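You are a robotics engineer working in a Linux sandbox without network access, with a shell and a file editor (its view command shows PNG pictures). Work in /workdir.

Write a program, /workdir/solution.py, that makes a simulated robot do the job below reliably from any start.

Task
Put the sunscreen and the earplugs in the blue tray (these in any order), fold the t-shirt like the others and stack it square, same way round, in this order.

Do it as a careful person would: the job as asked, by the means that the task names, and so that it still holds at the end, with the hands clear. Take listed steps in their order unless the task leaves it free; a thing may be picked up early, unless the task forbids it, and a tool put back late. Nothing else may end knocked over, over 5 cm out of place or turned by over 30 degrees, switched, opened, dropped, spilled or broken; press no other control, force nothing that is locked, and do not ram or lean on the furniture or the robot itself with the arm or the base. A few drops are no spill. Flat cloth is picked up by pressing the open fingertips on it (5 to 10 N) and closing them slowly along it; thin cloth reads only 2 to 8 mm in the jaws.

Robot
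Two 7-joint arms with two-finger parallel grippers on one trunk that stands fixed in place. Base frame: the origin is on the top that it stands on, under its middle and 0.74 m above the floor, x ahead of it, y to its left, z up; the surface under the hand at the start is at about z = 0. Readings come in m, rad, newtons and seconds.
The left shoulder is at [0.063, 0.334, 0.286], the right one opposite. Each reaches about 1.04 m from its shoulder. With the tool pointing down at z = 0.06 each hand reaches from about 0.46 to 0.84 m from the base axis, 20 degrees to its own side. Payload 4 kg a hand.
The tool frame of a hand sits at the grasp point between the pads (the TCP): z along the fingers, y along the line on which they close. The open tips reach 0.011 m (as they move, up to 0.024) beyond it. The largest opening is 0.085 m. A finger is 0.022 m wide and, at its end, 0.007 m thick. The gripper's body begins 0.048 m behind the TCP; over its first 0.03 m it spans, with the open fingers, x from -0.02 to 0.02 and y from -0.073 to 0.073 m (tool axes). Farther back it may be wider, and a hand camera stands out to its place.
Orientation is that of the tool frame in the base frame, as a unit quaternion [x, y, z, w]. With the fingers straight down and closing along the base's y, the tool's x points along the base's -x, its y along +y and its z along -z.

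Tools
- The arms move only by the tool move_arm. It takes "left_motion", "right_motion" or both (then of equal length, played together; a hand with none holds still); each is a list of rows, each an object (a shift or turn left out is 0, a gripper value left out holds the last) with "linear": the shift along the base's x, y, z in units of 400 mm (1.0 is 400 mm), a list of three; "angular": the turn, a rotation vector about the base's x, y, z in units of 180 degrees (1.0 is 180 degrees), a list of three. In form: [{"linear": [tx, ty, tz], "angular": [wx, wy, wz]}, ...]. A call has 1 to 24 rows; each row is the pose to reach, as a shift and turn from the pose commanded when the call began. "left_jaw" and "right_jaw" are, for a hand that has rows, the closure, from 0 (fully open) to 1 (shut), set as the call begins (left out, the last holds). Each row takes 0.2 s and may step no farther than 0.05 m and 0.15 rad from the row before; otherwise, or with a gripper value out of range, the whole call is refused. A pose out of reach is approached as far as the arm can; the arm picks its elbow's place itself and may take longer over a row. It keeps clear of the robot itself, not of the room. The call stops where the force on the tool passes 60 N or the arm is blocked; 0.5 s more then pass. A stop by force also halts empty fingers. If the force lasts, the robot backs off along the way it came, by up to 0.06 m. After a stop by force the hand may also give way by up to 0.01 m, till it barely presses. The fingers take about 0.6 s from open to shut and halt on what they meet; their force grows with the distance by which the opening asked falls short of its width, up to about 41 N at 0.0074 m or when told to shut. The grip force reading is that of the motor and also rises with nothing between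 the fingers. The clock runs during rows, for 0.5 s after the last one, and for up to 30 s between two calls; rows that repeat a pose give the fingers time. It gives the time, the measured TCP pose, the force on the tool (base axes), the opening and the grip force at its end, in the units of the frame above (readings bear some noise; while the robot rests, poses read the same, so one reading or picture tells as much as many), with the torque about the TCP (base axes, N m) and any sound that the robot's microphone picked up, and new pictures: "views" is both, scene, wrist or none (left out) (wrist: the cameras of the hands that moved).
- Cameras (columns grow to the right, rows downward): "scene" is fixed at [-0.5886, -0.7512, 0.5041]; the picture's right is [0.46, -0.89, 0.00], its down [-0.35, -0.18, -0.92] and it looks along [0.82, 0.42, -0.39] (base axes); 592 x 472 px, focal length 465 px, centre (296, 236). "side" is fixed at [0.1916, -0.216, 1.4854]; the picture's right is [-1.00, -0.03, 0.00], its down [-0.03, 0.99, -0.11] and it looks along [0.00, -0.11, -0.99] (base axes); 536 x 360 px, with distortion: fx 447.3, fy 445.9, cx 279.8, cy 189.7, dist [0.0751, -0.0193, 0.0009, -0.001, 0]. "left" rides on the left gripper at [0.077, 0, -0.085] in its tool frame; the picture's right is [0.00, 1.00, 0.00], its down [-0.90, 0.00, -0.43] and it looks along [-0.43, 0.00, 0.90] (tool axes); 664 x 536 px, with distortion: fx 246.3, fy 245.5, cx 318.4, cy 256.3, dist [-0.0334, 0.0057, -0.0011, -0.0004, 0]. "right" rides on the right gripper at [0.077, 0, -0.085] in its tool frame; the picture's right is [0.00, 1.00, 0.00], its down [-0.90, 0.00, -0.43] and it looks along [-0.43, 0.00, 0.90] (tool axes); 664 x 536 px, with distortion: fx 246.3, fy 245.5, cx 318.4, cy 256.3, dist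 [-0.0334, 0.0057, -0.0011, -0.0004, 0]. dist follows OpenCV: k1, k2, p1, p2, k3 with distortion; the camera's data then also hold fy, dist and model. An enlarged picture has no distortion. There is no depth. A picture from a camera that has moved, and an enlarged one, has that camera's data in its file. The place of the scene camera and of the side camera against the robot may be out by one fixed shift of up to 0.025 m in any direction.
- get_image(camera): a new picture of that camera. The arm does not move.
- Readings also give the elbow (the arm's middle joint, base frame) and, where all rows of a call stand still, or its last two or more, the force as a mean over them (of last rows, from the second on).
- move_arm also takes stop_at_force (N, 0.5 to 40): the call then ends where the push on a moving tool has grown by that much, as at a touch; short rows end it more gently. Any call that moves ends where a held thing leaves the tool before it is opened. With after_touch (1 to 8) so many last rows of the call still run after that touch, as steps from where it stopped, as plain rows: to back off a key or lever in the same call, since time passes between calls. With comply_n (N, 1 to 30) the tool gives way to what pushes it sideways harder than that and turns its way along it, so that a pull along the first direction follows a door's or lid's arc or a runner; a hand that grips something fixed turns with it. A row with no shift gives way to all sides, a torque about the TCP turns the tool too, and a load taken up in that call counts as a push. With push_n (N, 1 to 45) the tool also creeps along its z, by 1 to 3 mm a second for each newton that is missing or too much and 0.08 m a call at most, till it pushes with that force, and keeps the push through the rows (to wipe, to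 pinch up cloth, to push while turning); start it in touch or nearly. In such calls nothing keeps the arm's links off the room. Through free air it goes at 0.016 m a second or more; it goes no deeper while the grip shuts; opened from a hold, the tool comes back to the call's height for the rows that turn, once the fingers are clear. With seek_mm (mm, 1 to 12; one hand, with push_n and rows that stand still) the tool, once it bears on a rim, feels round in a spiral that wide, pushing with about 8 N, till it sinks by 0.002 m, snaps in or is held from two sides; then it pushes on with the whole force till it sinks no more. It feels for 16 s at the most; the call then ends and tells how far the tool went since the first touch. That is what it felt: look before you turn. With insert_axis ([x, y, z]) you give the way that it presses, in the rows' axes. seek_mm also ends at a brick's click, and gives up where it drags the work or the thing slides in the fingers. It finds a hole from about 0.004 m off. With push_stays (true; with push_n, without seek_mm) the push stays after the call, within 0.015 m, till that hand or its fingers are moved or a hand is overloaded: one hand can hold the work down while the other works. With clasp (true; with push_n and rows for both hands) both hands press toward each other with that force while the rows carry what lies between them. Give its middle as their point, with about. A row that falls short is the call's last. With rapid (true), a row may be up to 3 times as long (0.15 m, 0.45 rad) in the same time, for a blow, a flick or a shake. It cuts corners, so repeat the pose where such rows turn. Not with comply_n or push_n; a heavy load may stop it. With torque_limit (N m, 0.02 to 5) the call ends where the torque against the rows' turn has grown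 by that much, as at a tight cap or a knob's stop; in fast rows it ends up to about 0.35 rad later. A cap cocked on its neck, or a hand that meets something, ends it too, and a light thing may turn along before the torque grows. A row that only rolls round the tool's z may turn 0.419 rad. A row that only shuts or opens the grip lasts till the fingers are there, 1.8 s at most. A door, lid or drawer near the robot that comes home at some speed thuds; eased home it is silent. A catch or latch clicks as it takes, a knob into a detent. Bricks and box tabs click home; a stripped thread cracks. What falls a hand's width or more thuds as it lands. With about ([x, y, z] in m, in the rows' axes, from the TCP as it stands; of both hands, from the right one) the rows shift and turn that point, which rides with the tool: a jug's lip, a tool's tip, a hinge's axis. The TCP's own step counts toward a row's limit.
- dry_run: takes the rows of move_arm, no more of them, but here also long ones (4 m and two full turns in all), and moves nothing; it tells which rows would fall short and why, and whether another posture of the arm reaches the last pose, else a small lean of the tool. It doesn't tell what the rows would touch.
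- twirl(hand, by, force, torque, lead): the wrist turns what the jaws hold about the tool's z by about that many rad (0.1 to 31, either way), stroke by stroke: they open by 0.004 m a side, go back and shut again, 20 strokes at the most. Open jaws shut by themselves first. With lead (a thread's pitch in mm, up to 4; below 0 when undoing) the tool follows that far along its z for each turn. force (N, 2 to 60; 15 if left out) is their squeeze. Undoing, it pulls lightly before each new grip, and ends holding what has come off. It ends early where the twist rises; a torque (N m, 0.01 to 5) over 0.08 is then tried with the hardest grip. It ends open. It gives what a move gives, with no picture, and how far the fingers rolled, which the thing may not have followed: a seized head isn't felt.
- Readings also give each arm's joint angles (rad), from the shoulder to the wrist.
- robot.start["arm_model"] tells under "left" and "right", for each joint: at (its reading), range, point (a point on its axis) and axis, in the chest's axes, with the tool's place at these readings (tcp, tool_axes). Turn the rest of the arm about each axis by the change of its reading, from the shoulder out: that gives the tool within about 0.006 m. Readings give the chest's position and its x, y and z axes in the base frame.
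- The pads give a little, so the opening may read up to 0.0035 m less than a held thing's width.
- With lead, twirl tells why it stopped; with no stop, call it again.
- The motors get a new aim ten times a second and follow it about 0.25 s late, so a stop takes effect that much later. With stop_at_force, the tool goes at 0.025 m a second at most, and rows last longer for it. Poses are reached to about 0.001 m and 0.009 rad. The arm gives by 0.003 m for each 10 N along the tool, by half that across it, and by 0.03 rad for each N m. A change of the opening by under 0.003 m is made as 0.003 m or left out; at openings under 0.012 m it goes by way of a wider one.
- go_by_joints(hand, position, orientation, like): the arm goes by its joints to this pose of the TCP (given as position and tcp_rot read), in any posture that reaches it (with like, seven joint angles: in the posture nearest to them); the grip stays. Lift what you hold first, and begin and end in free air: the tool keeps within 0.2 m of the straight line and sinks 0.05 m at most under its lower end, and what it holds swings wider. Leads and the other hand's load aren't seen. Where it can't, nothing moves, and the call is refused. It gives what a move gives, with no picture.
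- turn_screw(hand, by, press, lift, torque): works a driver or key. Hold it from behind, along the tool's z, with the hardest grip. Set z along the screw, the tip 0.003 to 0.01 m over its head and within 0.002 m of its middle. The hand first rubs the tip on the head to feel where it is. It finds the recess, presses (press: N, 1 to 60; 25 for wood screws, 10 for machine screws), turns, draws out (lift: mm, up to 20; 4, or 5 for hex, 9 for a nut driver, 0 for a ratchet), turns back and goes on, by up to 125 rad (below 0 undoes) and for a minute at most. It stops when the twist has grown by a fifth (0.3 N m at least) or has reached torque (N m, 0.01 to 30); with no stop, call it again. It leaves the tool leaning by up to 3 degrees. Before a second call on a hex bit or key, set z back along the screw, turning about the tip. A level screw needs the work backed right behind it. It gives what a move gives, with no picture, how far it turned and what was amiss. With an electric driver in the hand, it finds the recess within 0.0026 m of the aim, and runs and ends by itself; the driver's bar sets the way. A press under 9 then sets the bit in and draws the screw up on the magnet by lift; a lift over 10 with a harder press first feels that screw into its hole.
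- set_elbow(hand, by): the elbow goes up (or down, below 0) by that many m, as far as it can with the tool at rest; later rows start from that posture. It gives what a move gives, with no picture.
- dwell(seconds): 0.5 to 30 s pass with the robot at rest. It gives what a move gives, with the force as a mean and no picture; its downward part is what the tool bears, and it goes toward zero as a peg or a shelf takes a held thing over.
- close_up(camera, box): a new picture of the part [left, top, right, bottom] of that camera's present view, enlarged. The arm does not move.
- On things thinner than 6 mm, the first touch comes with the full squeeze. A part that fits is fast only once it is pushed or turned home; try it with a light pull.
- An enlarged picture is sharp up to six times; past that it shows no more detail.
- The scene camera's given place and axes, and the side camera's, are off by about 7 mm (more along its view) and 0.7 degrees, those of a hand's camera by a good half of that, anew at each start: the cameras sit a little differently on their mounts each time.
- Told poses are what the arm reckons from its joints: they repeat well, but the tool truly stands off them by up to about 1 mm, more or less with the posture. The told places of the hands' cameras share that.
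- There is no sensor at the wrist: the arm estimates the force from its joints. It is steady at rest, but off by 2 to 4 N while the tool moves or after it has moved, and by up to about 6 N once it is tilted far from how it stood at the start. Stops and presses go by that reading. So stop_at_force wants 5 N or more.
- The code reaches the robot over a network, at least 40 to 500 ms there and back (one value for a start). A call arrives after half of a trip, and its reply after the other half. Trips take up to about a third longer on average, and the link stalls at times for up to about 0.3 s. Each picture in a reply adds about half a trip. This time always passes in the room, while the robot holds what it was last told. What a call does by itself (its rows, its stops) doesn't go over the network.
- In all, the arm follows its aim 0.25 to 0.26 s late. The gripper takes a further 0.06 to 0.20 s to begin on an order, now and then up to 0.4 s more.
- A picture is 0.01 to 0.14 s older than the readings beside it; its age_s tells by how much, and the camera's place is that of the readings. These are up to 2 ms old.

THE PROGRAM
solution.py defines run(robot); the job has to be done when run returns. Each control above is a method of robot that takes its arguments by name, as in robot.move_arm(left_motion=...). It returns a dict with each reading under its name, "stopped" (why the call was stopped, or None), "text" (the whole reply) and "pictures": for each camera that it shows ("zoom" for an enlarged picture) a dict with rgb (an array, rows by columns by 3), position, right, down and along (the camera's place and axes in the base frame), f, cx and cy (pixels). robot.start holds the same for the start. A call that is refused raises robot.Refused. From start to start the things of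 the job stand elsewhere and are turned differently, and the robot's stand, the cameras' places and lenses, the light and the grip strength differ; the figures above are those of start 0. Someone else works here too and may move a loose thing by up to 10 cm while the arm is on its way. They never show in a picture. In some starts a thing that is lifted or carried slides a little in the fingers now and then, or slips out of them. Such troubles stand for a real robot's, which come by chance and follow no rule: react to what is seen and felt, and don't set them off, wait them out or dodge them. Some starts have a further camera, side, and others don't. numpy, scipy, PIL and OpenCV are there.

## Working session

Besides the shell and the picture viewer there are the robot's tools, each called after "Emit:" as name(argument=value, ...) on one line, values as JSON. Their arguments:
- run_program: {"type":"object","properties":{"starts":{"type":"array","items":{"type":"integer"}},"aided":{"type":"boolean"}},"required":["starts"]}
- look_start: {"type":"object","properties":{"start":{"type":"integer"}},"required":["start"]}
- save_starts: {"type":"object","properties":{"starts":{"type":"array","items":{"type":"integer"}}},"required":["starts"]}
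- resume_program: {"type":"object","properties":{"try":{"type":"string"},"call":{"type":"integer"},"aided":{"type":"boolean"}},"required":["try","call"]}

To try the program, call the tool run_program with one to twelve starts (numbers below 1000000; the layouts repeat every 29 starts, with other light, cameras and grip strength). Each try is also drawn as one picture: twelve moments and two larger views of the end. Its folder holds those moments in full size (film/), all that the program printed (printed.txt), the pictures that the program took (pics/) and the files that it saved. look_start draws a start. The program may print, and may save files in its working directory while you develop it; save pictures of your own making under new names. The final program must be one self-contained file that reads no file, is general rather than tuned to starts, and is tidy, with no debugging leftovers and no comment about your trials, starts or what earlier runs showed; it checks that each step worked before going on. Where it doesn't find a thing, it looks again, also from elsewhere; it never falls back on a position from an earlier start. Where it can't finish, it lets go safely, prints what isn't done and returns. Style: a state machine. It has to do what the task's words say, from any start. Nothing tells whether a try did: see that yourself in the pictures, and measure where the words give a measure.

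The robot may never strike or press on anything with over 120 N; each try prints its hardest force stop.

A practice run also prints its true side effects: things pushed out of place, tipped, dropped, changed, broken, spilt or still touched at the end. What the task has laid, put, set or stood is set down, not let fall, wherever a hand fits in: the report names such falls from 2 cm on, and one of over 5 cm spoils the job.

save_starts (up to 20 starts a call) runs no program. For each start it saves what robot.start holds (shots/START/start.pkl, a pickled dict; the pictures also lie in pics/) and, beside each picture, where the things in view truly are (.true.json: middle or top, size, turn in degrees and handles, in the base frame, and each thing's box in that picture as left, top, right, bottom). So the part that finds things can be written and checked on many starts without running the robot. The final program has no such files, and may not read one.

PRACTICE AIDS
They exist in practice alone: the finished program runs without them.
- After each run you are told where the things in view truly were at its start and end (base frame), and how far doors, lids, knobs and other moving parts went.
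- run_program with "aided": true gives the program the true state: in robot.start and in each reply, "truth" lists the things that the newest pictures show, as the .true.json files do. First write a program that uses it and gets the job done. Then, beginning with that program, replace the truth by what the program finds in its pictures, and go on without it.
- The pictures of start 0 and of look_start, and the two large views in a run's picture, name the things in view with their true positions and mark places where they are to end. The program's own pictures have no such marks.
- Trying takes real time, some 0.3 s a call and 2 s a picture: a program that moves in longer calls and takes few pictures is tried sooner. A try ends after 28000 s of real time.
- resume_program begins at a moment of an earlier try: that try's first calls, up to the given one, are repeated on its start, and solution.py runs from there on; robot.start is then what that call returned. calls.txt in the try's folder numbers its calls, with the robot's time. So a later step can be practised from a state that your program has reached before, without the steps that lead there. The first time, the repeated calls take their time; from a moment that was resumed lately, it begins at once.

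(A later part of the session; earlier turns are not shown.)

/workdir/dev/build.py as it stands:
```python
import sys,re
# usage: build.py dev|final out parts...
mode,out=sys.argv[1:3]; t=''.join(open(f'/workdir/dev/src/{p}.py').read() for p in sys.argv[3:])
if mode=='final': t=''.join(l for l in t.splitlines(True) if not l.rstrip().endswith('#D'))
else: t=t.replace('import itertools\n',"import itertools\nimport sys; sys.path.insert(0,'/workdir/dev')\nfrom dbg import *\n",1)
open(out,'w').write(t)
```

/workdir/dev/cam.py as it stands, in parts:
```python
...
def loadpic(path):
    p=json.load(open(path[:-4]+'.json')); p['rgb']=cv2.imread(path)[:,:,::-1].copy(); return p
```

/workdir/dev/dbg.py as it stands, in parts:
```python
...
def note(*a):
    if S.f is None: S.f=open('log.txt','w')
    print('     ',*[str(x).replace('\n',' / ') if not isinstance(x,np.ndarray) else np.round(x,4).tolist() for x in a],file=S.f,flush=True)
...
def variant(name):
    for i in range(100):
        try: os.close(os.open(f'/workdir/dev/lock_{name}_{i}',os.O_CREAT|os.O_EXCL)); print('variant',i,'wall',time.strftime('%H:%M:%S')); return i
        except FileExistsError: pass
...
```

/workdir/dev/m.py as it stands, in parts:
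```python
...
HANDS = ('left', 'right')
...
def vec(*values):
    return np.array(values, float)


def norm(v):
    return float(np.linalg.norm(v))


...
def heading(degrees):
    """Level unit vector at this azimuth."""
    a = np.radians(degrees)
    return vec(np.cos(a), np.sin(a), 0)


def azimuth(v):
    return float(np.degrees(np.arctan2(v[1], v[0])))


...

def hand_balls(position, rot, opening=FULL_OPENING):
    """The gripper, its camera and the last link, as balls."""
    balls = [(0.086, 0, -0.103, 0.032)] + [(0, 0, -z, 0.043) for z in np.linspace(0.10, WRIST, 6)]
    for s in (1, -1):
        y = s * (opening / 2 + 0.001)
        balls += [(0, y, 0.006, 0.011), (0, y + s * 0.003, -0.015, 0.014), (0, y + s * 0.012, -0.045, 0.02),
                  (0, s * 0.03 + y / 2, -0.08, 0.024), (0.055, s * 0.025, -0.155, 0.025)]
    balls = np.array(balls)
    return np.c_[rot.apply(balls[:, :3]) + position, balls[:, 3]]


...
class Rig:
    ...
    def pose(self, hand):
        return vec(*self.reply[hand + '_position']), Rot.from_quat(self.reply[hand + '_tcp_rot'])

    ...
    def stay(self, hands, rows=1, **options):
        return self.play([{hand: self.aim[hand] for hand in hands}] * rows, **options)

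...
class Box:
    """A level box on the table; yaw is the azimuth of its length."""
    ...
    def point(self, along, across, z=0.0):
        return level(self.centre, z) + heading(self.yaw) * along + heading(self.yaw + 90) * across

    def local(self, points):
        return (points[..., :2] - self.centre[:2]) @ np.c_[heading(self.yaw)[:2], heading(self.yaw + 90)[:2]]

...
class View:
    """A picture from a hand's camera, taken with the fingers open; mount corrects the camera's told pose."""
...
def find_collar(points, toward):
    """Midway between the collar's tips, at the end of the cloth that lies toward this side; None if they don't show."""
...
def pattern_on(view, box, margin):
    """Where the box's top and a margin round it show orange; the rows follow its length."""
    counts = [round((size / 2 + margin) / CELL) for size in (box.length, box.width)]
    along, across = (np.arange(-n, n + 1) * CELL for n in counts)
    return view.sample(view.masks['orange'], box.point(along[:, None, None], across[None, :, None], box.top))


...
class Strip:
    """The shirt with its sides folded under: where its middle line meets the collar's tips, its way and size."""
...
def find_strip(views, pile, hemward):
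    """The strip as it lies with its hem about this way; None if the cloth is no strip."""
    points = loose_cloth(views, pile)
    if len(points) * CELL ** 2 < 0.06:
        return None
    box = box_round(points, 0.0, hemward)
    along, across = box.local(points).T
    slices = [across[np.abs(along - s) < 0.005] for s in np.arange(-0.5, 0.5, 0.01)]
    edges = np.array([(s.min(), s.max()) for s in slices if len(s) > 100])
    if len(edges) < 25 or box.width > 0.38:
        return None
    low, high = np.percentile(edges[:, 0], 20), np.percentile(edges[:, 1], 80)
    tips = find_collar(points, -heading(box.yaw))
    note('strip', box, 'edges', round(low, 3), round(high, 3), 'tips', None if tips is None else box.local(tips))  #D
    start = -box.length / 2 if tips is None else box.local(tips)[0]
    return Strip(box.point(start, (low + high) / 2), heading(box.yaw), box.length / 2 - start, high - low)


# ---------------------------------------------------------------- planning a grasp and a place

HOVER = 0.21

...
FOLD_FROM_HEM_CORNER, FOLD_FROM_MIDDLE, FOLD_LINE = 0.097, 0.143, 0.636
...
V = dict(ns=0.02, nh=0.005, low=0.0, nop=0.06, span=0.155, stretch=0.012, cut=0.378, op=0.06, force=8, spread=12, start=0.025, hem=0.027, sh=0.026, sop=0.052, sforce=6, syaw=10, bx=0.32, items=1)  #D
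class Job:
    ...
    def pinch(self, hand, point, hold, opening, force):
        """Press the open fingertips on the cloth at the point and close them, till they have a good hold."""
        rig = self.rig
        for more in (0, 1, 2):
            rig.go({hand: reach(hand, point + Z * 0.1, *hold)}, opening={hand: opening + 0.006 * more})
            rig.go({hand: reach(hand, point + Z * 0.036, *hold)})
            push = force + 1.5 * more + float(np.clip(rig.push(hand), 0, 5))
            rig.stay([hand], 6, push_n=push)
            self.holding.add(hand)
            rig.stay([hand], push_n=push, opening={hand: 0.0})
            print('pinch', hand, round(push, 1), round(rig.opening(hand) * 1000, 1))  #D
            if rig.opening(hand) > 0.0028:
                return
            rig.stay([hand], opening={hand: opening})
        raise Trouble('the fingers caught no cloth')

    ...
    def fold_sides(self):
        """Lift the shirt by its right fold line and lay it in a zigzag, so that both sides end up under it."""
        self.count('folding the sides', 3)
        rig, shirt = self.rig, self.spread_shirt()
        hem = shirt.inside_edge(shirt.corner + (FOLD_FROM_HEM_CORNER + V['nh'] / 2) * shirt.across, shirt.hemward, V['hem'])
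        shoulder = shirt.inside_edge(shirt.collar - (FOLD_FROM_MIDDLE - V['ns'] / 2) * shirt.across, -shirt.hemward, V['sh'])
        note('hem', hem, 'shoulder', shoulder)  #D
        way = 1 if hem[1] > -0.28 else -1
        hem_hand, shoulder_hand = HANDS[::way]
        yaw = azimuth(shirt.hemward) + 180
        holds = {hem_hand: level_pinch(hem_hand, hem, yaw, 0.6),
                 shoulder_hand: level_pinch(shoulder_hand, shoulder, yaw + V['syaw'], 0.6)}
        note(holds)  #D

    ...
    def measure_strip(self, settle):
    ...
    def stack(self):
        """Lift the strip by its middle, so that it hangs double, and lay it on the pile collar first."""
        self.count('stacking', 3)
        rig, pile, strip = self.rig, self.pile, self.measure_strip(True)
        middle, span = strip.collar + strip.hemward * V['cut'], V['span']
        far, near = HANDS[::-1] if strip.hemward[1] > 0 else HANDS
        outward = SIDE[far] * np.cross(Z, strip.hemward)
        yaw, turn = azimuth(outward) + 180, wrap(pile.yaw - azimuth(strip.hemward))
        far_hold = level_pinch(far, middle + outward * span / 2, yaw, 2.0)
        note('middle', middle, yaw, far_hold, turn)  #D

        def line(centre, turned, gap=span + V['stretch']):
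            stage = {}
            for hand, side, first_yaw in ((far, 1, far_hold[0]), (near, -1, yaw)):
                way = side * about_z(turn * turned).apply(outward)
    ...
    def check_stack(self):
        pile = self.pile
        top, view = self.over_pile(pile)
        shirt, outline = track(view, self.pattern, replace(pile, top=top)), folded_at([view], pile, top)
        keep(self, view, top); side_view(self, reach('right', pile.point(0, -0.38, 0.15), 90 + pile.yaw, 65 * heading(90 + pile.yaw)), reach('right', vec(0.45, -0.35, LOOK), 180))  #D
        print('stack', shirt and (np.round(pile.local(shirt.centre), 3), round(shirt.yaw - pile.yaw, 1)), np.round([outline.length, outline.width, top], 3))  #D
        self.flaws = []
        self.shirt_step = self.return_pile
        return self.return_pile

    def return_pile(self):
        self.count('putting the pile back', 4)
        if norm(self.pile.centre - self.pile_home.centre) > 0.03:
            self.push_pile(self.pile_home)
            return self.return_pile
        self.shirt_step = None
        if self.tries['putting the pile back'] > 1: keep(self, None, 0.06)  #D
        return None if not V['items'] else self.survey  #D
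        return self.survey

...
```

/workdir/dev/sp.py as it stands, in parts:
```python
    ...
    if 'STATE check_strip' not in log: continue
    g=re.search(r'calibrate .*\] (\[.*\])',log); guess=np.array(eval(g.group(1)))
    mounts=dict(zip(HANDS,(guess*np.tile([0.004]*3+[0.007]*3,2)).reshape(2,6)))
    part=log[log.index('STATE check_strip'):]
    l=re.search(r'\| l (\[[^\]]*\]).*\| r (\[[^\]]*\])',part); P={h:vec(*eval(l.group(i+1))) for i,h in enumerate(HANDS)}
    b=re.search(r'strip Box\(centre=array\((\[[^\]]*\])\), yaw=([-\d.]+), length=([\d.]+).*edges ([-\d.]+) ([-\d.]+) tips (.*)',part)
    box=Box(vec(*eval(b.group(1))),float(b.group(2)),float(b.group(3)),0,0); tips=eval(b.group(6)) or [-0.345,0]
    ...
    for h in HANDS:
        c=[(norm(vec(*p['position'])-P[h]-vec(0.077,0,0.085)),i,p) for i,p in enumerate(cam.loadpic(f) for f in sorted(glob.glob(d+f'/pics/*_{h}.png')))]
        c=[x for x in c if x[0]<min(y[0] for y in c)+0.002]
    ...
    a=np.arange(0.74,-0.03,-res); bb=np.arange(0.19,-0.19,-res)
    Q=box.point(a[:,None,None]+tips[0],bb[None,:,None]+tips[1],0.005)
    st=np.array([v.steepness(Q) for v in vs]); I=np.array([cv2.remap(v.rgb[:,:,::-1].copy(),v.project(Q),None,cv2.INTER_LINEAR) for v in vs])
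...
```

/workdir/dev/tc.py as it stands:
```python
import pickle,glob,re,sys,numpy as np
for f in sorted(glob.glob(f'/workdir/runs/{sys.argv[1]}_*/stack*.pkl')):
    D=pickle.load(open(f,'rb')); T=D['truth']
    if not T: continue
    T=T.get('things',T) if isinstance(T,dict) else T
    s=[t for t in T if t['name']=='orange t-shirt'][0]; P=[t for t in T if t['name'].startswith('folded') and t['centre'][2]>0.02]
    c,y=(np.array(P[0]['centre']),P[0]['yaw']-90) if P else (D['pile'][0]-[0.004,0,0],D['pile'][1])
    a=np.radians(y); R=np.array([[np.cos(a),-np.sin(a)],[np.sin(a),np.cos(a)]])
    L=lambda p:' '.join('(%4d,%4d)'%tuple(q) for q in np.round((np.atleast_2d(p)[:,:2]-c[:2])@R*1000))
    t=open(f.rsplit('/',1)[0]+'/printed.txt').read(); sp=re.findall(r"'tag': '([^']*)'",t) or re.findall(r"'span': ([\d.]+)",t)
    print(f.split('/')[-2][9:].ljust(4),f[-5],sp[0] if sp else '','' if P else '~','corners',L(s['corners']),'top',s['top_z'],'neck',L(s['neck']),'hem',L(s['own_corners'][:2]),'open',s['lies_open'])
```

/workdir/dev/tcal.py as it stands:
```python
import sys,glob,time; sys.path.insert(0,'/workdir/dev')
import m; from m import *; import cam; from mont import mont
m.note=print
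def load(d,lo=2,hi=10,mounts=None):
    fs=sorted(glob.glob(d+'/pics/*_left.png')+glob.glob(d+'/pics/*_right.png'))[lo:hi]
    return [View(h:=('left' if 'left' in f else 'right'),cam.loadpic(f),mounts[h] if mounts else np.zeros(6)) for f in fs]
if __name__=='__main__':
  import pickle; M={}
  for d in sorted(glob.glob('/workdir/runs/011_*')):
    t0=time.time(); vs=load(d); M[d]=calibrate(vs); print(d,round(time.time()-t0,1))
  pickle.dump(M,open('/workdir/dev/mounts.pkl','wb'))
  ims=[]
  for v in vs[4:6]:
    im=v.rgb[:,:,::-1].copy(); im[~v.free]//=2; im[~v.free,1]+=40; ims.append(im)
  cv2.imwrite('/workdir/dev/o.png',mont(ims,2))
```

```bash
cd /workdir/dev && sed -i "s#/stack\*.pkl'))#/stack'+__import__('os').environ.get('K','1')+'.pkl'))#" st.py tc.py && python st.py 017 4 0.0011 && python tc.py 017 | sort -k3,5; cp o.png o2.png; python sp.py 017 6 0.0016
```

```text
0    1 0.02 0 0.048  corners (-158, 148) (-162,-133) ( 173,-140) ( 180, 126) top 0.079 neck (-171,  -9) hem (-114, -86) ( -88,  41) open 0.3
10   1 0.02 0 0.048  corners (-152, 163) (-154,-136) ( 167,-124) ( 173, 134) top 0.077 neck (-173,  -5) hem (-117, -77) (-110,  83) open 0.3
16   1 0.02 0 0.06  corners (-170, 124) (-143,-129) ( 192,-128) ( 166, 146) top 0.084 neck (-165,   3) hem ( -74, -47) (-124,  57) open 0.29
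18   1 0.02 0 0.06  corners (-155, 134) (-146,-132) ( 173,-115) ( 187, 134) top 0.081 neck (-159,  -2) hem ( -93, -55) (-107,  78) open 0.29
23   1 0.02 0.007 0.06  corners (-169, 155) (-167,-128) ( 158,-134) ( 178, 130) top 0.082 neck (-182,  -2) hem ( -92, -42) ( -97,  60) open 0.3
8    1 0.02 0.007 0.06  corners (-161, 147) (-132,-145) ( 174,-117) ( 174, 145) top 0.08 neck (-160,  12) hem (-107,-101) (-100,  34) open 0.29
19   1 0.032 0 0.048  corners (-161, 158) (-142,-136) ( 166,-110) ( 180, 150) top 0.075 neck (-170,  36) hem (-121,-107) (-119,  78) open 0.3
26   1 0.032 0 0.048  corners (-143,-142) ( 172,-126) ( 179, 133) (-163, 138) top 0.079 neck (-164,  25) hem (-110,-113) (-107,  51) open 0.3
6    1 0.032 0 0.06  corners (-153,-129) ( 157,-123) ( 165, 129) (-143, 168) top 0.08 neck (-173,  40) hem (-121, -95) (-125,  67) open 0.3
7    1 0.032 0 0.06  corners (-153, 140) (-138,-141) ( 193,-111) ( 179, 139) top 0.076 neck (-158,   4) hem (-108, -83) (-111,  77) open 0.3
17   1 0.032 0.007 0.06  corners (-166, 125) (-130,-149) ( 180,-115) ( 177, 149) top 0.077 neck (-159,   3) hem (-112,-106) ( -88,  28) open 0.29
20   1 0.032 0.007 0.06  corners (-144, 170) (-152,-123) ( 163,-121) ( 183, 140) top 0.08 neck (-165,  31) hem ( -85, -60) ( -99,  59) open 0.29
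```

View /workdir/dev/o2.png

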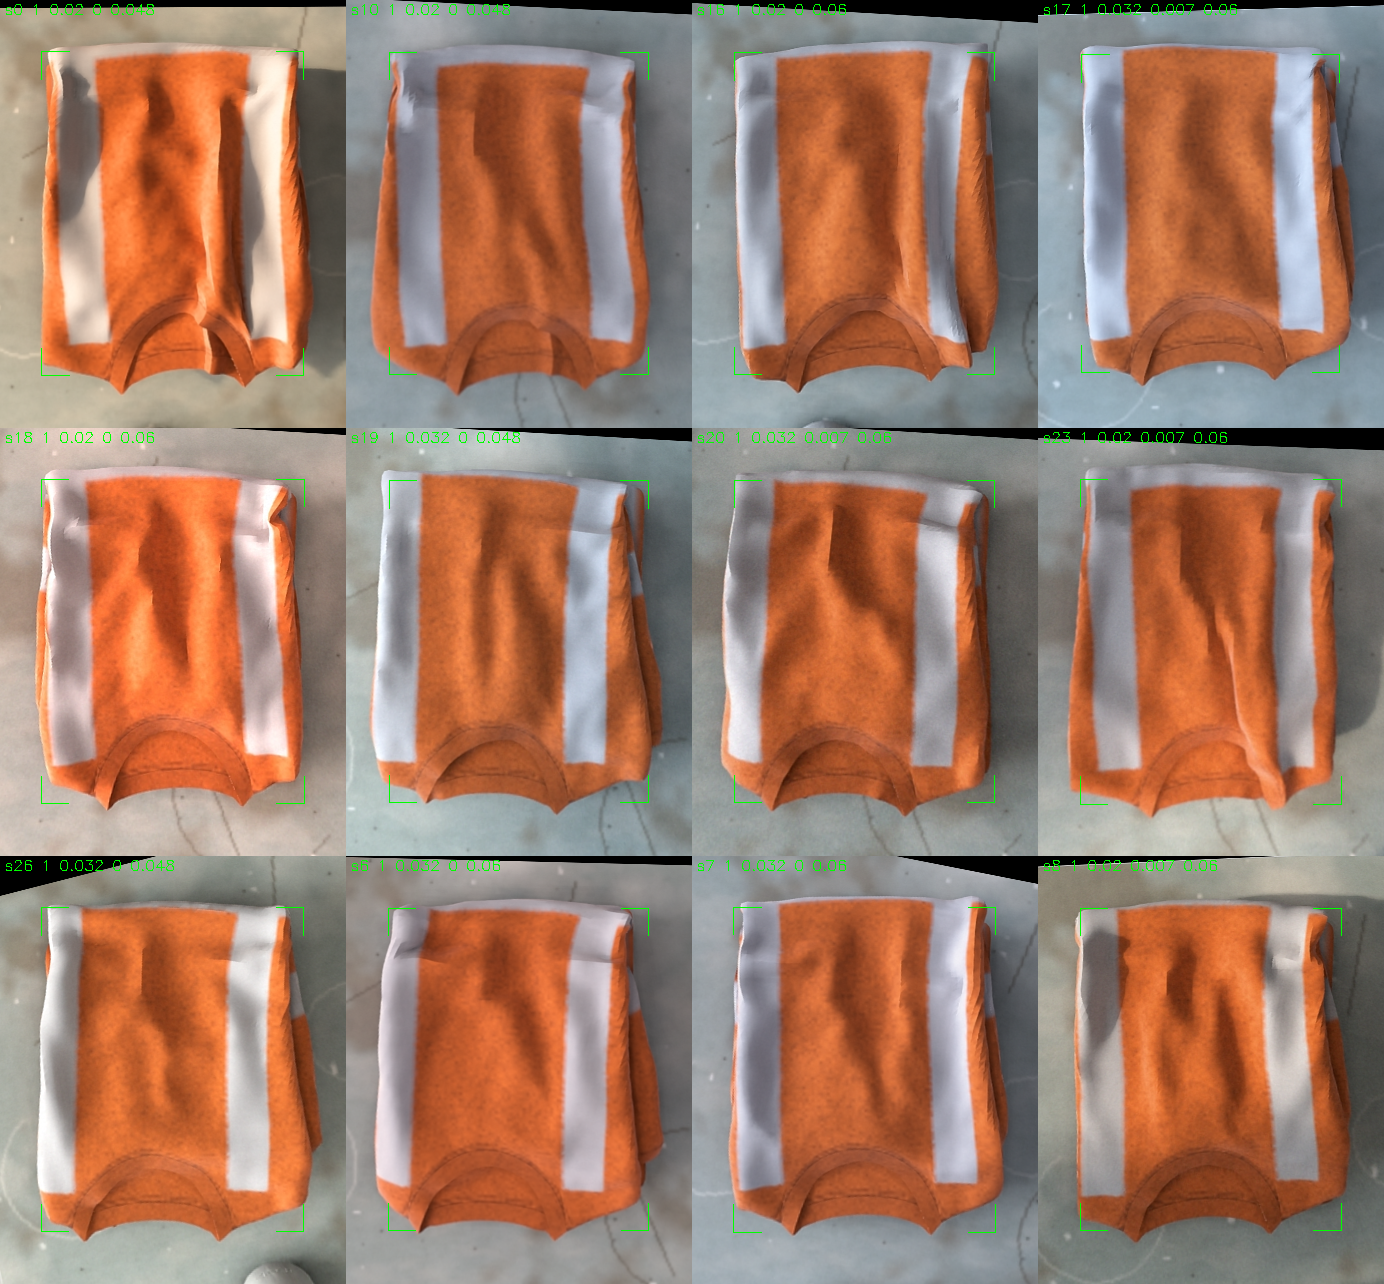

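View /workdir/dev/o.png

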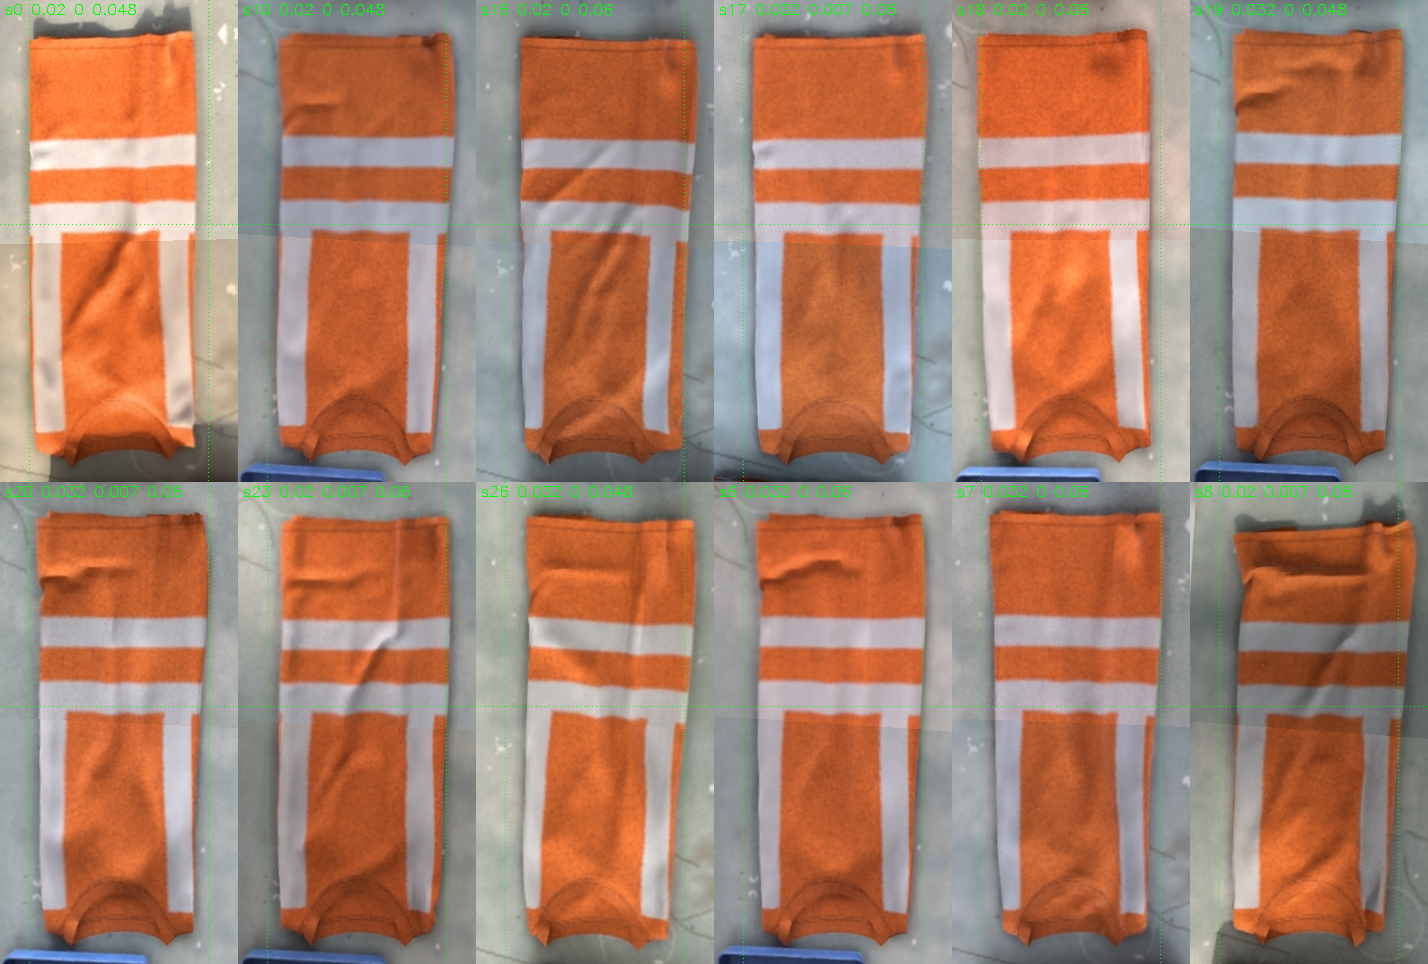

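```bash
cd /workdir/runs && python - <<'E'
import re,glob
for d in sorted(glob.glob('01[567]_start*')):
    L=open(d+'/log.txt').read(); L=L[L.index('STATE fold_sides'):L.index('STATE check_strip')]
    hem=eval(re.search(r'hem (\[[^\]]*\])',L).group(1)); h='l' if hem[1]>-0.28 else 'r'
    rows=[(eval(m.group(1)),eval(m.group(2)),float(m.group(3))) for m in re.finditer(r'\| %s (\[[^\]]*\]) F(\[[^\]]*\]) o([\d.]+)'%h,L)]
    out=[]
    for i,(p,F,o) in enumerate(rows):
        if 0.033<p[2]<0.04 and o>40 and i+2<len(rows) and rows[i+2][2]<15:
            out.append(f"F0 {F[2]:5.1f} | z {rows[i+1][0][2]:.3f} F {rows[i+1][1][2]:4.1f} | z {rows[i+2][0][2]:.3f} F {rows[i+2][1][2]:4.1f} o {rows[i+2][2]}")
    print(d[:3],d[9:].ljust(3),h,'   ##  '.join(out))
E
```

```text
015 0   r F0  -1.2 | z 0.023 F  3.2 | z 0.027 F  6.0 o 4.7
015 10  l F0  -0.3 | z 0.024 F  1.7 | z 0.027 F  5.1 o 4.3
015 11  r F0   1.8 | z 0.028 F  0.9 | z 0.026 F  6.3 o 0.0
015 17  r F0   0.5 | z 0.023 F  2.7 | z 0.026 F  6.1 o 5.3
015 18  l F0   0.6 | z 0.026 F  0.6 | z 0.026 F  5.8 o 2.0
015 2   l F0   0.3 | z 0.029 F  2.9 | z 0.028 F  5.1 o 2.1   ##  F0   0.9 | z 0.023 F  5.3 | z 0.028 F  8.7 o 4.5
015 20  l F0  -1.8 | z 0.023 F  5.0 | z 0.027 F  4.9 o 4.6
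015 23  l F0   0.8 | z 0.023 F  1.5 | z 0.026 F  5.8 o 3.5
015 25  r F0  -0.1 | z 0.023 F  1.6 | z 0.026 F  4.7 o 5.3
015 6   l F0   0.2 | z 0.024 F  4.5 | z 0.027 F  5.4 o 3.3
015 7   r F0  -1.5 | z 0.023 F  3.3 | z 0.027 F  4.0 o 4.8
015 8   r F0  -0.2 | z 0.024 F  2.7 | z 0.027 F  4.4 o 3.6
016 0   r F0   1.6 | z 0.023 F  5.5 | z 0.027 F  6.7 o 5.0
016 10  l F0  -0.4 | z 0.024 F  2.5 | z 0.027 F  4.8 o 4.1
016 11  r F0   0.6 | z 0.027 F  1.9 | z 0.026 F  5.4 o 2.2   ##  F0   2.5 | z 0.022 F  1.7 | z 0.026 F  8.0 o 3.7
016 17  r F0  -0.5 | z 0.023 F  1.3 | z 0.026 F  4.8 o 4.4
016 18  l F0  -0.3 | z 0.023 F  3.2 | z 0.026 F  5.2 o 4.8
016 2   l F0   0.4 | z 0.024 F  2.5 | z 0.028 F  5.4 o 4.8
016 20  l F0  -0.1 | z 0.023 F  2.0 | z 0.027 F  4.7 o 4.2
016 23  l F0   0.2 | z 0.023 F  3.8 | z 0.026 F  5.3 o 7.2
016 6   l F0   0.1 | z 0.023 F  4.1 | z 0.027 F  5.2 o 6.3
016 7   r F0  -1.9 | z 0.023 F  4.3 | z 0.027 F  4.9 o 6.4
016 8   r F0   0.4 | z 0.027 F  0.8 | z 0.027 F  5.5 o 2.4
016 9   r F0   0.0 | z 0.024 F  1.7 | z 0.026 F  5.1 o 5.1
017 0   r F0   0.0 | z 0.024 F  0.8 | z 0.027 F  5.2 o 4.3
017 10  l F0   0.7 | z 0.023 F  5.3 | z 0.026 F  5.4 o 4.1
017 16  r F0   0.0 | z 0.028 F -0.4 | z 0.026 F  1.7 o 0.0   ##  F0  -0.4 | z 0.024 F  1.5 | z 0.025 F  6.0 o 3.5
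017 17  r F0   0.0 | z 0.023 F  1.6 | z 0.026 F  4.6 o 4.4
017 18  l F0  -1.0 | z 0.025 F  1.3 | z 0.026 F  5.6 o 5.2
017 19  l F0  -0.7 | z 0.026 F  1.4 | z 0.027 F  5.1 o 4.6
017 20  l F0  -0.2 | z 0.025 F  1.8 | z 0.027 F  5.2 o 3.0
017 23  l F0  -0.3 | z 0.023 F  2.9 | z 0.026 F  4.4 o 5.1
017 26  r F0  -1.4 | z 0.023 F  2.9 | z 0.026 F  4.4 o 3.2
017 6   l F0   0.1 | z 0.023 F  2.9 | z 0.026 F  5.6 o 3.9
017 7   r F0  -0.8 | z 0.023 F  2.6 | z 0.027 F  4.9 o 3.2
017 8   r F0   1.1 | z 0.028 F  1.1 | z 0.026 F  6.7 o 0.0   ##  F0   0.8 | z 0.022 F  7.6 | z 0.026 F  8.4 o 4.1
```

```bash
cd /workdir/dev && python - <<'E'
p='src/b_see.py'; t=open(p).read()
old=t[t.index("    along, across = box.local(points).T\n    slices"):]
new='''    along, across = box.local(points).T
    slices = [(s, across[np.abs(along - s) < 0.005]) for s in np.arange(-0.5, 0.5, 0.01)]
    slices = np.array([(s, (cut.min() + cut.max()) / 2, np.ptp(cut)) for s, cut in slices if len(cut) > 100])
    if len(slices) < 25 or box.width > 0.38:
        return None
    width = np.percentile(slices[:, 2], 75)
    stations, middles, _ = slices[slices[:, 2] > 0.88 * width].T
    weights = [1 / np.sqrt((np.abs(stations - s) < 0.1).sum()) for s in stations]
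    slope, offset = np.polyfit(stations, middles, 1, w=weights) if np.ptp(stations) > 0.3 else (0.0, 0.0)
    tips = find_collar(points, -heading(box.yaw))
    note('strip', box, 'edges', round(slope, 3), round(offset, 3), 'tips', None if tips is None else box.local(tips))  #D
    note('slices', [(round(a * 100), round(b * 1000), round(c * 1000)) for a, b, c in slices[slices[:, 2] > 0.88 * width].tolist()])  #D
    start = -box.length / 2 if tips is None else box.local(tips)[0]
    return Strip(box.point(start, offset + slope * start), heading(box.yaw + np.degrees(slope)), box.length / 2 - start, width)
'''
t=t.replace(old,new); open(p,'w').write(t)
p='src/d_job.py'; t=open(p).read()
t=t.replace("""point + Z * 0.036, *hold)})
            push = force + 1.5 * more + float(np.clip(rig.push(hand), 0, 5))
            rig.stay([hand], 6, push_n=push)
""","""point + Z * 0.031, *hold)})
            push = force + 1.5 * more + float(np.clip(rig.push(hand), 0, 5))
            for _ in range(4):
                height = rig.pose(hand)[0][2]
                rig.stay([hand], 4, push_n=push)
                if height - rig.pose(hand)[0][2] < 0.0008:
                    break
""")
t=t.replace("(FOLD_FROM_HEM_CORNER + V['nh'] / 2)","(FOLD_FROM_HEM_CORNER + V['nh'] / 2 + 0.003)").replace("(FOLD_FROM_MIDDLE - V['ns'] / 2)","(FOLD_FROM_MIDDLE - V['ns'] / 2 - 0.004)")
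t=t.replace("""        self.flaws = []
""","""        self.flaws = []
        self.pile = replace(pile, top=top)
        self.pattern = pattern_on(view, self.pile, 0.012)
""")
t=t.replace("norm(self.pile.centre - self.pile_home.centre) > 0.03:","norm(self.pile.centre - self.pile_home.centre) > 0.033:")
open(p,'w').write(t)
E
python build.py dev m.py a_base b_see c_plan d_job
cat > ts.py <<'E'
# offline: strip axis on the two strip measurements of each run
import sys,glob,re; import m,cam; from m import *
for d in sorted(glob.glob(f'/workdir/runs/{sys.argv[1]}_start*')):
    log=open(d+'/log.txt').read()
    guess=np.array(eval(re.search(r'calibrate .*\] (\[.*\])',log).group(1)))
    mounts=dict(zip(HANDS,(guess*np.tile([0.004]*3+[0.007]*3,2)).reshape(2,6)))
    pics={h:[cam.loadpic(f) for f in sorted(glob.glob(d+f'/pics/*_{h}.png'))] for h in HANDS}
    pb=re.search(r'pile Box\(centre=array\((\[[^\]]*\])\), yaw=([-\d.]+)',log); pile=Box(vec(*eval(pb.group(1))),float(pb.group(2)),0.356,0.287,0.034)
    out=[]
    for n,st in enumerate(('STATE check_strip','STATE stack')):
        part=log[log.index(st):]; part=part[:part.index('strip Box')+200]
        l=re.findall(r'\| l (\[[^\]]*\]).*\| r (\[[^\]]*\])',part[:part.index('strip Box')])[-1]; P={h:vec(*eval(l[i])) for i,h in enumerate(HANDS)}
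        yaw=float(re.search(r'strip Box.*?yaw=([-\d.]+)',part).group(1))
        if n:
            tr=re.findall(r'track \S+ (\[[^\]]*\]) (\S+)',log[:log.index(st)])
            if tr: pile=replace(pile,centre=vec(*eval(tr[-1][0])),yaw=float(tr[-1][1]))
        vs=[]
        for h in HANDS:
            c=[(norm(vec(*p['position'])-P[h]-vec(0.077,0,0.085)),i,p) for i,p in enumerate(pics[h])]
            c=[x for x in c if x[0]<min(y[0] for y in c)+0.001]; vs.append(View(h,c[-n][2],mounts[h]))
        N=[]; m.note=lambda *a:N.append(a)
        s=find_strip(vs,pile,heading(yaw)); mid=s.collar+s.hemward*0.378
        out.append(f"box {yaw:6.1f} fit {azimuth(s.hemward):6.1f} mid {np.round(mid[:2],3)} w {s.width:.3f} l {s.length:.3f}")
        if len(sys.argv)>2: print(N[1][1])
    print(d[-2:],' | '.join(out))
E
python ts.py 017; python ts.py 017 v | head -9 | cut -c1-600
```

```text
t0 box  -90.0 fit  -89.8 mid [ 0.439 -0.243] w 0.266 l 0.692 | box  -90.0 fit  -89.8 mid [ 0.44  -0.244] w 0.266 l 0.691
10 box   93.8 fit   92.1 mid [0.486 0.145] w 0.271 l 0.689 | box   92.5 fit   92.3 mid [0.487 0.146] w 0.245 l 0.571
16 box  -87.2 fit  -87.8 mid [ 0.43  -0.255] w 0.277 l 0.684 | box  -87.7 fit  -87.9 mid [ 0.43  -0.255] w 0.280 l 0.685
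17 box  -87.6 fit  -87.6 mid [ 0.422 -0.225] w 0.275 l 0.689 | box  -87.6 fit  -87.6 mid [ 0.423 -0.225] w 0.275 l 0.689
18 box   90.6 fit   91.8 mid [0.49  0.139] w 0.273 l 0.695 | box   90.0 fit   90.8 mid [0.494 0.138] w 0.256 l 0.649
19 box   92.8 fit   91.5 mid [0.493 0.036] w 0.263 l 0.695 | box   93.2 fit   91.5 mid [0.492 0.037] w 0.263 l 0.686
20 box   92.6 fit   92.0 mid [0.49  0.148] w 0.264 l 0.695 | box   93.4 fit   91.4 mid [0.5   0.148] w 0.239 l 0.615
23 box   93.3 fit   92.0 mid [0.487 0.147] w 0.269 l 0.689 | box   92.0 fit   92.0 mid [0.484 0.147] w 0.268 l 0.570
26 box  -85.4 fit  -85.6 mid [ 0.423 -0.205] w 0.265 l 0.692 | box  -85.8 fit  -85.8 mid [ 0.425 -0.205] w 0.263 l 0.692
t6 box   92.9 fit   91.8 mid [0.489 0.042] w 0.263 l 0.693 | box   93.9 fit   91.9 mid [0.489 0.041] w 0.261 l 0.687
t7 box  -87.6 fit  -87.6 mid [ 0.432 -0.199] w 0.269 l 0.697 | box  -88.1 fit  -88.0 mid [ 0.434 -0.199] w 0.268 l 0.696
t8 box  -86.3 fit  -89.2 mid [ 0.428 -0.176] w 0.269 l 0.682 | box  -86.3 fit  -89.2 mid [ 0.428 -0.175] w 0.269 l 0.681
[(-32, -5, 256), (-31, -5, 256), (-30, -4, 258), (-29, -1, 256), (-24, -2, 262), (-23, -2, 262), (-22, -1, 264), (-21, 0, 262), (-20, 1, 264), (-19, 1, 264), (-18, 1, 264), (-17, 1, 264), (-16, 2, 262), (-15, 2, 262), (-14, 2, 262), (-13, 2, 262), (-12, 2, 262), (-11, 2, 262), (-10, 2, 262), (-9, 2, 262), (-8, 2, 262), (-7, 2, 262), (-6, 3, 264), (-5, 3, 264), (-4, 2, 266), (-3, 2, 266), (-2, 2, 266), (-1, 2, 266), (0, 2, 266), (1, 1, 264), (2, 1, 264), (7, 3, 264), (8, 1, 268), (9, 1, 268), (10, 1, 268), (11, 1, 268), (12, 1, 268), (18, -1, 268), (19, -1, 268), (20, -1, 268), (21, -1, 268), (
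[(-32, -5, 254), (-31, -5, 258), (-30, -3, 258), (-29, -2, 256), (-23, -2, 260), (-22, -2, 264), (-21, -1, 266), (-20, -1, 266), (-19, 1, 262), (-18, 0, 264), (-17, 1, 262), (-16, 1, 262), (-15, 1, 262), (-14, 2, 260), (-13, 2, 260), (-12, 3, 262), (-11, 2, 260), (-10, 1, 262), (-9, 1, 262), (-8, 1, 262), (-7, 2, 264), (-6, 2, 264), (-5, 2, 264), (-4, 2, 264), (-3, 1, 262), (-2, 1, 262), (-1, 0, 268), (0, 0, 268), (1, 0, 268), (2, 1, 266), (7, 1, 266), (8, 1, 266), (9, 1, 266), (10, 1, 266), (11, 1, 266), (12, 0, 268), (18, 0, 268), (19, -1, 266), (20, -1, 266), (21, -1, 266), (22, -1, 266), (
t0 box  -90.0 fit  -89.8 mid [ 0.439 -0.243] w 0.266 l 0.692 | box  -90.0 fit  -89.8 mid [ 0.44  -0.244] w 0.266 l 0.691
[(-31, 16, 241), (-30, 16, 243), (-29, 16, 247), (8, 2, 269), (9, 3, 271), (10, 2, 271), (11, 1, 271), (12, 1, 271), (13, -1, 269), (18, -5, 269), (19, -4, 271), (20, -3, 275), (21, -2, 276), (22, -2, 275), (23, -2, 277), (24, -2, 277), (25, -1, 277), (26, -1, 279), (27, 0, 280), (28, 0, 279), (29, 0, 277), (30, 1, 279), (31, 1, 277), (32, 2, 277), (33, 3, 275), (34, 0, 267)]
[(-26, -4, 236), (-25, -3, 240), (-24, -3, 245), (-23, -3, 245), (5, -31, 217), (13, -5, 264), (14, -8, 271), (15, -8, 272), (16, -9, 275), (17, -10, 275), (18, -18, 259), (23, 13, 236), (24, -9, 283), (25, -9, 283), (26, -7, 288), (27, 0, 298), (28, 4, 294)]
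10 box   93.8 fit   92.1 mid [0.486 0.145] w 0.271 l 0.689 | box   92.5 fit   92.3 mid [0.487 0.146] w 0.245 l 0.571
[(-32, 2, 248), (-31, 2, 252), (-30, 2, 252), (-29, 2, 251), (8, 3, 270), (9, 3, 271), (10, 3, 271), (11, 2, 271), (12, 2, 270), (18, 0, 276), (19, 1, 278), (20, 1, 280), (21, 0, 282), (22, 0, 282), (23, 0, 280), (24, 0, 280), (25, -1, 280), (26, -1, 280), (27, 0, 282), (28, -1, 282), (29, 0, 284), (30, 0, 282), (31, 0, 282), (32, 1, 280), (33, 1, 278), (34, 5, 274)]
[(-31, 3, 250), (-30, 4, 252), (-29, 3, 252), (8, 5, 270), (9, 5, 271), (10, 3, 273), (11, 2, 275), (12, 2, 274), (18, 0, 280), (19, 0, 281), (20, -1, 281), (21, 0, 282), (22, 0, 283), (23, 0, 284), (24, 1, 283), (25, 0, 283), (26, 0, 283), (27, 0, 283), (28, -1, 282), (29, 1, 282), (30, 0, 283), (31, 1, 281), (32, 1, 281), (33, 2, 280), (34, 4, 276)]
16 box  -87.2 fit  -87.8 mid [ 0.43  -0.255] w 0.277 l 0.684 | box  -87.7 fit  -87.9 mid [ 0.43  -0.255] w 0.280 l 0.685Exception ignored on flushing sys.stdout:
BrokenPipeError: [Errno 32] Broken pipe
```

```bash
cd /workdir/dev && python - <<'E'
p='src/d_job.py'; t=open(p).read()
t=t.replace("""        rig, pile, strip = self.rig, self.pile, self.measure_strip(True)
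""","""        rig, pile, strip = self.rig, self.pile, self.measure_strip(True)
        if norm(strip.collar - self.strip.collar) < 0.02 and strip.hemward @ self.strip.hemward > 0.998:
            strip = self.strip
""")
open(p,'w').write(t)
p='sp.py'; t=open(p).read()
t=t.replace("Q=box.point(a[:,None,None]+tips[0],bb[None,:,None]+tips[1],0.005)","sl,of=float(b.group(4)),float(b.group(5)); box=Box(box.point(tips[0],of+sl*tips[0]),box.yaw+np.degrees(sl),0,0,0); Q=box.point(a[:,None,None],bb[None,:,None],0.005)")
open(p,'w').write(t)
E
cat > var.py <<'E'
from dbg import variant
def choose(job,V):
    B=job.tray.centre[1]<-0.55
    k=variant(('B' if B else 'A')+'18')
    u=dict(items=0)
    u.update(zip(('ns','nh'),((0.015,0.015),(0.015,0.025))[k%2]))
    u.update(zip(('span','stretch','spread'),((0.15,0.012,13),(0.162,0.012,11),(0.175,0.012,9))[k//2%3]))
    u['tag']=f"{u['nh']} {u['span']}"
    V.update(u); print(u); return k
E
python build.py dev m.py a_base b_see c_plan d_job; python mock.py "dict(ns=0.015,nh=0.025,span=0.175,spread=9)" 0 1 2 7 8 16 25;  rm -f lock_*; python build.py dev ../solution.py a_base b_see c_plan d_job
```

```text
0 -0.73 182/0 216/20 180/12 | S:lq6=4@32 S:rq4=6@27
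1 -0.33 185/0 195/0 180/0 | S:arms=19@35 S:reach r=-1@37
2 -0.43 183/6 193/0 180/0 | S:arms=19@35 S:reach r=-1@37
7 -0.68 185/0 195/20 180/4 | S:rq4=8@27 S:reach r=-1@35
8 -0.68 185/0 195/20 180/6 | S:rq4=7@27 S:arms=30@33 S:reach r=-1@35
16 -0.73 183/0 209/20 180/14 | S:lq6=3@32 S:rq4=5@27
25 -0.78 185/0 227/20 180/30 | S:lq6=1@32 S:rq4=3@27 S:wrap r=-1@27
```

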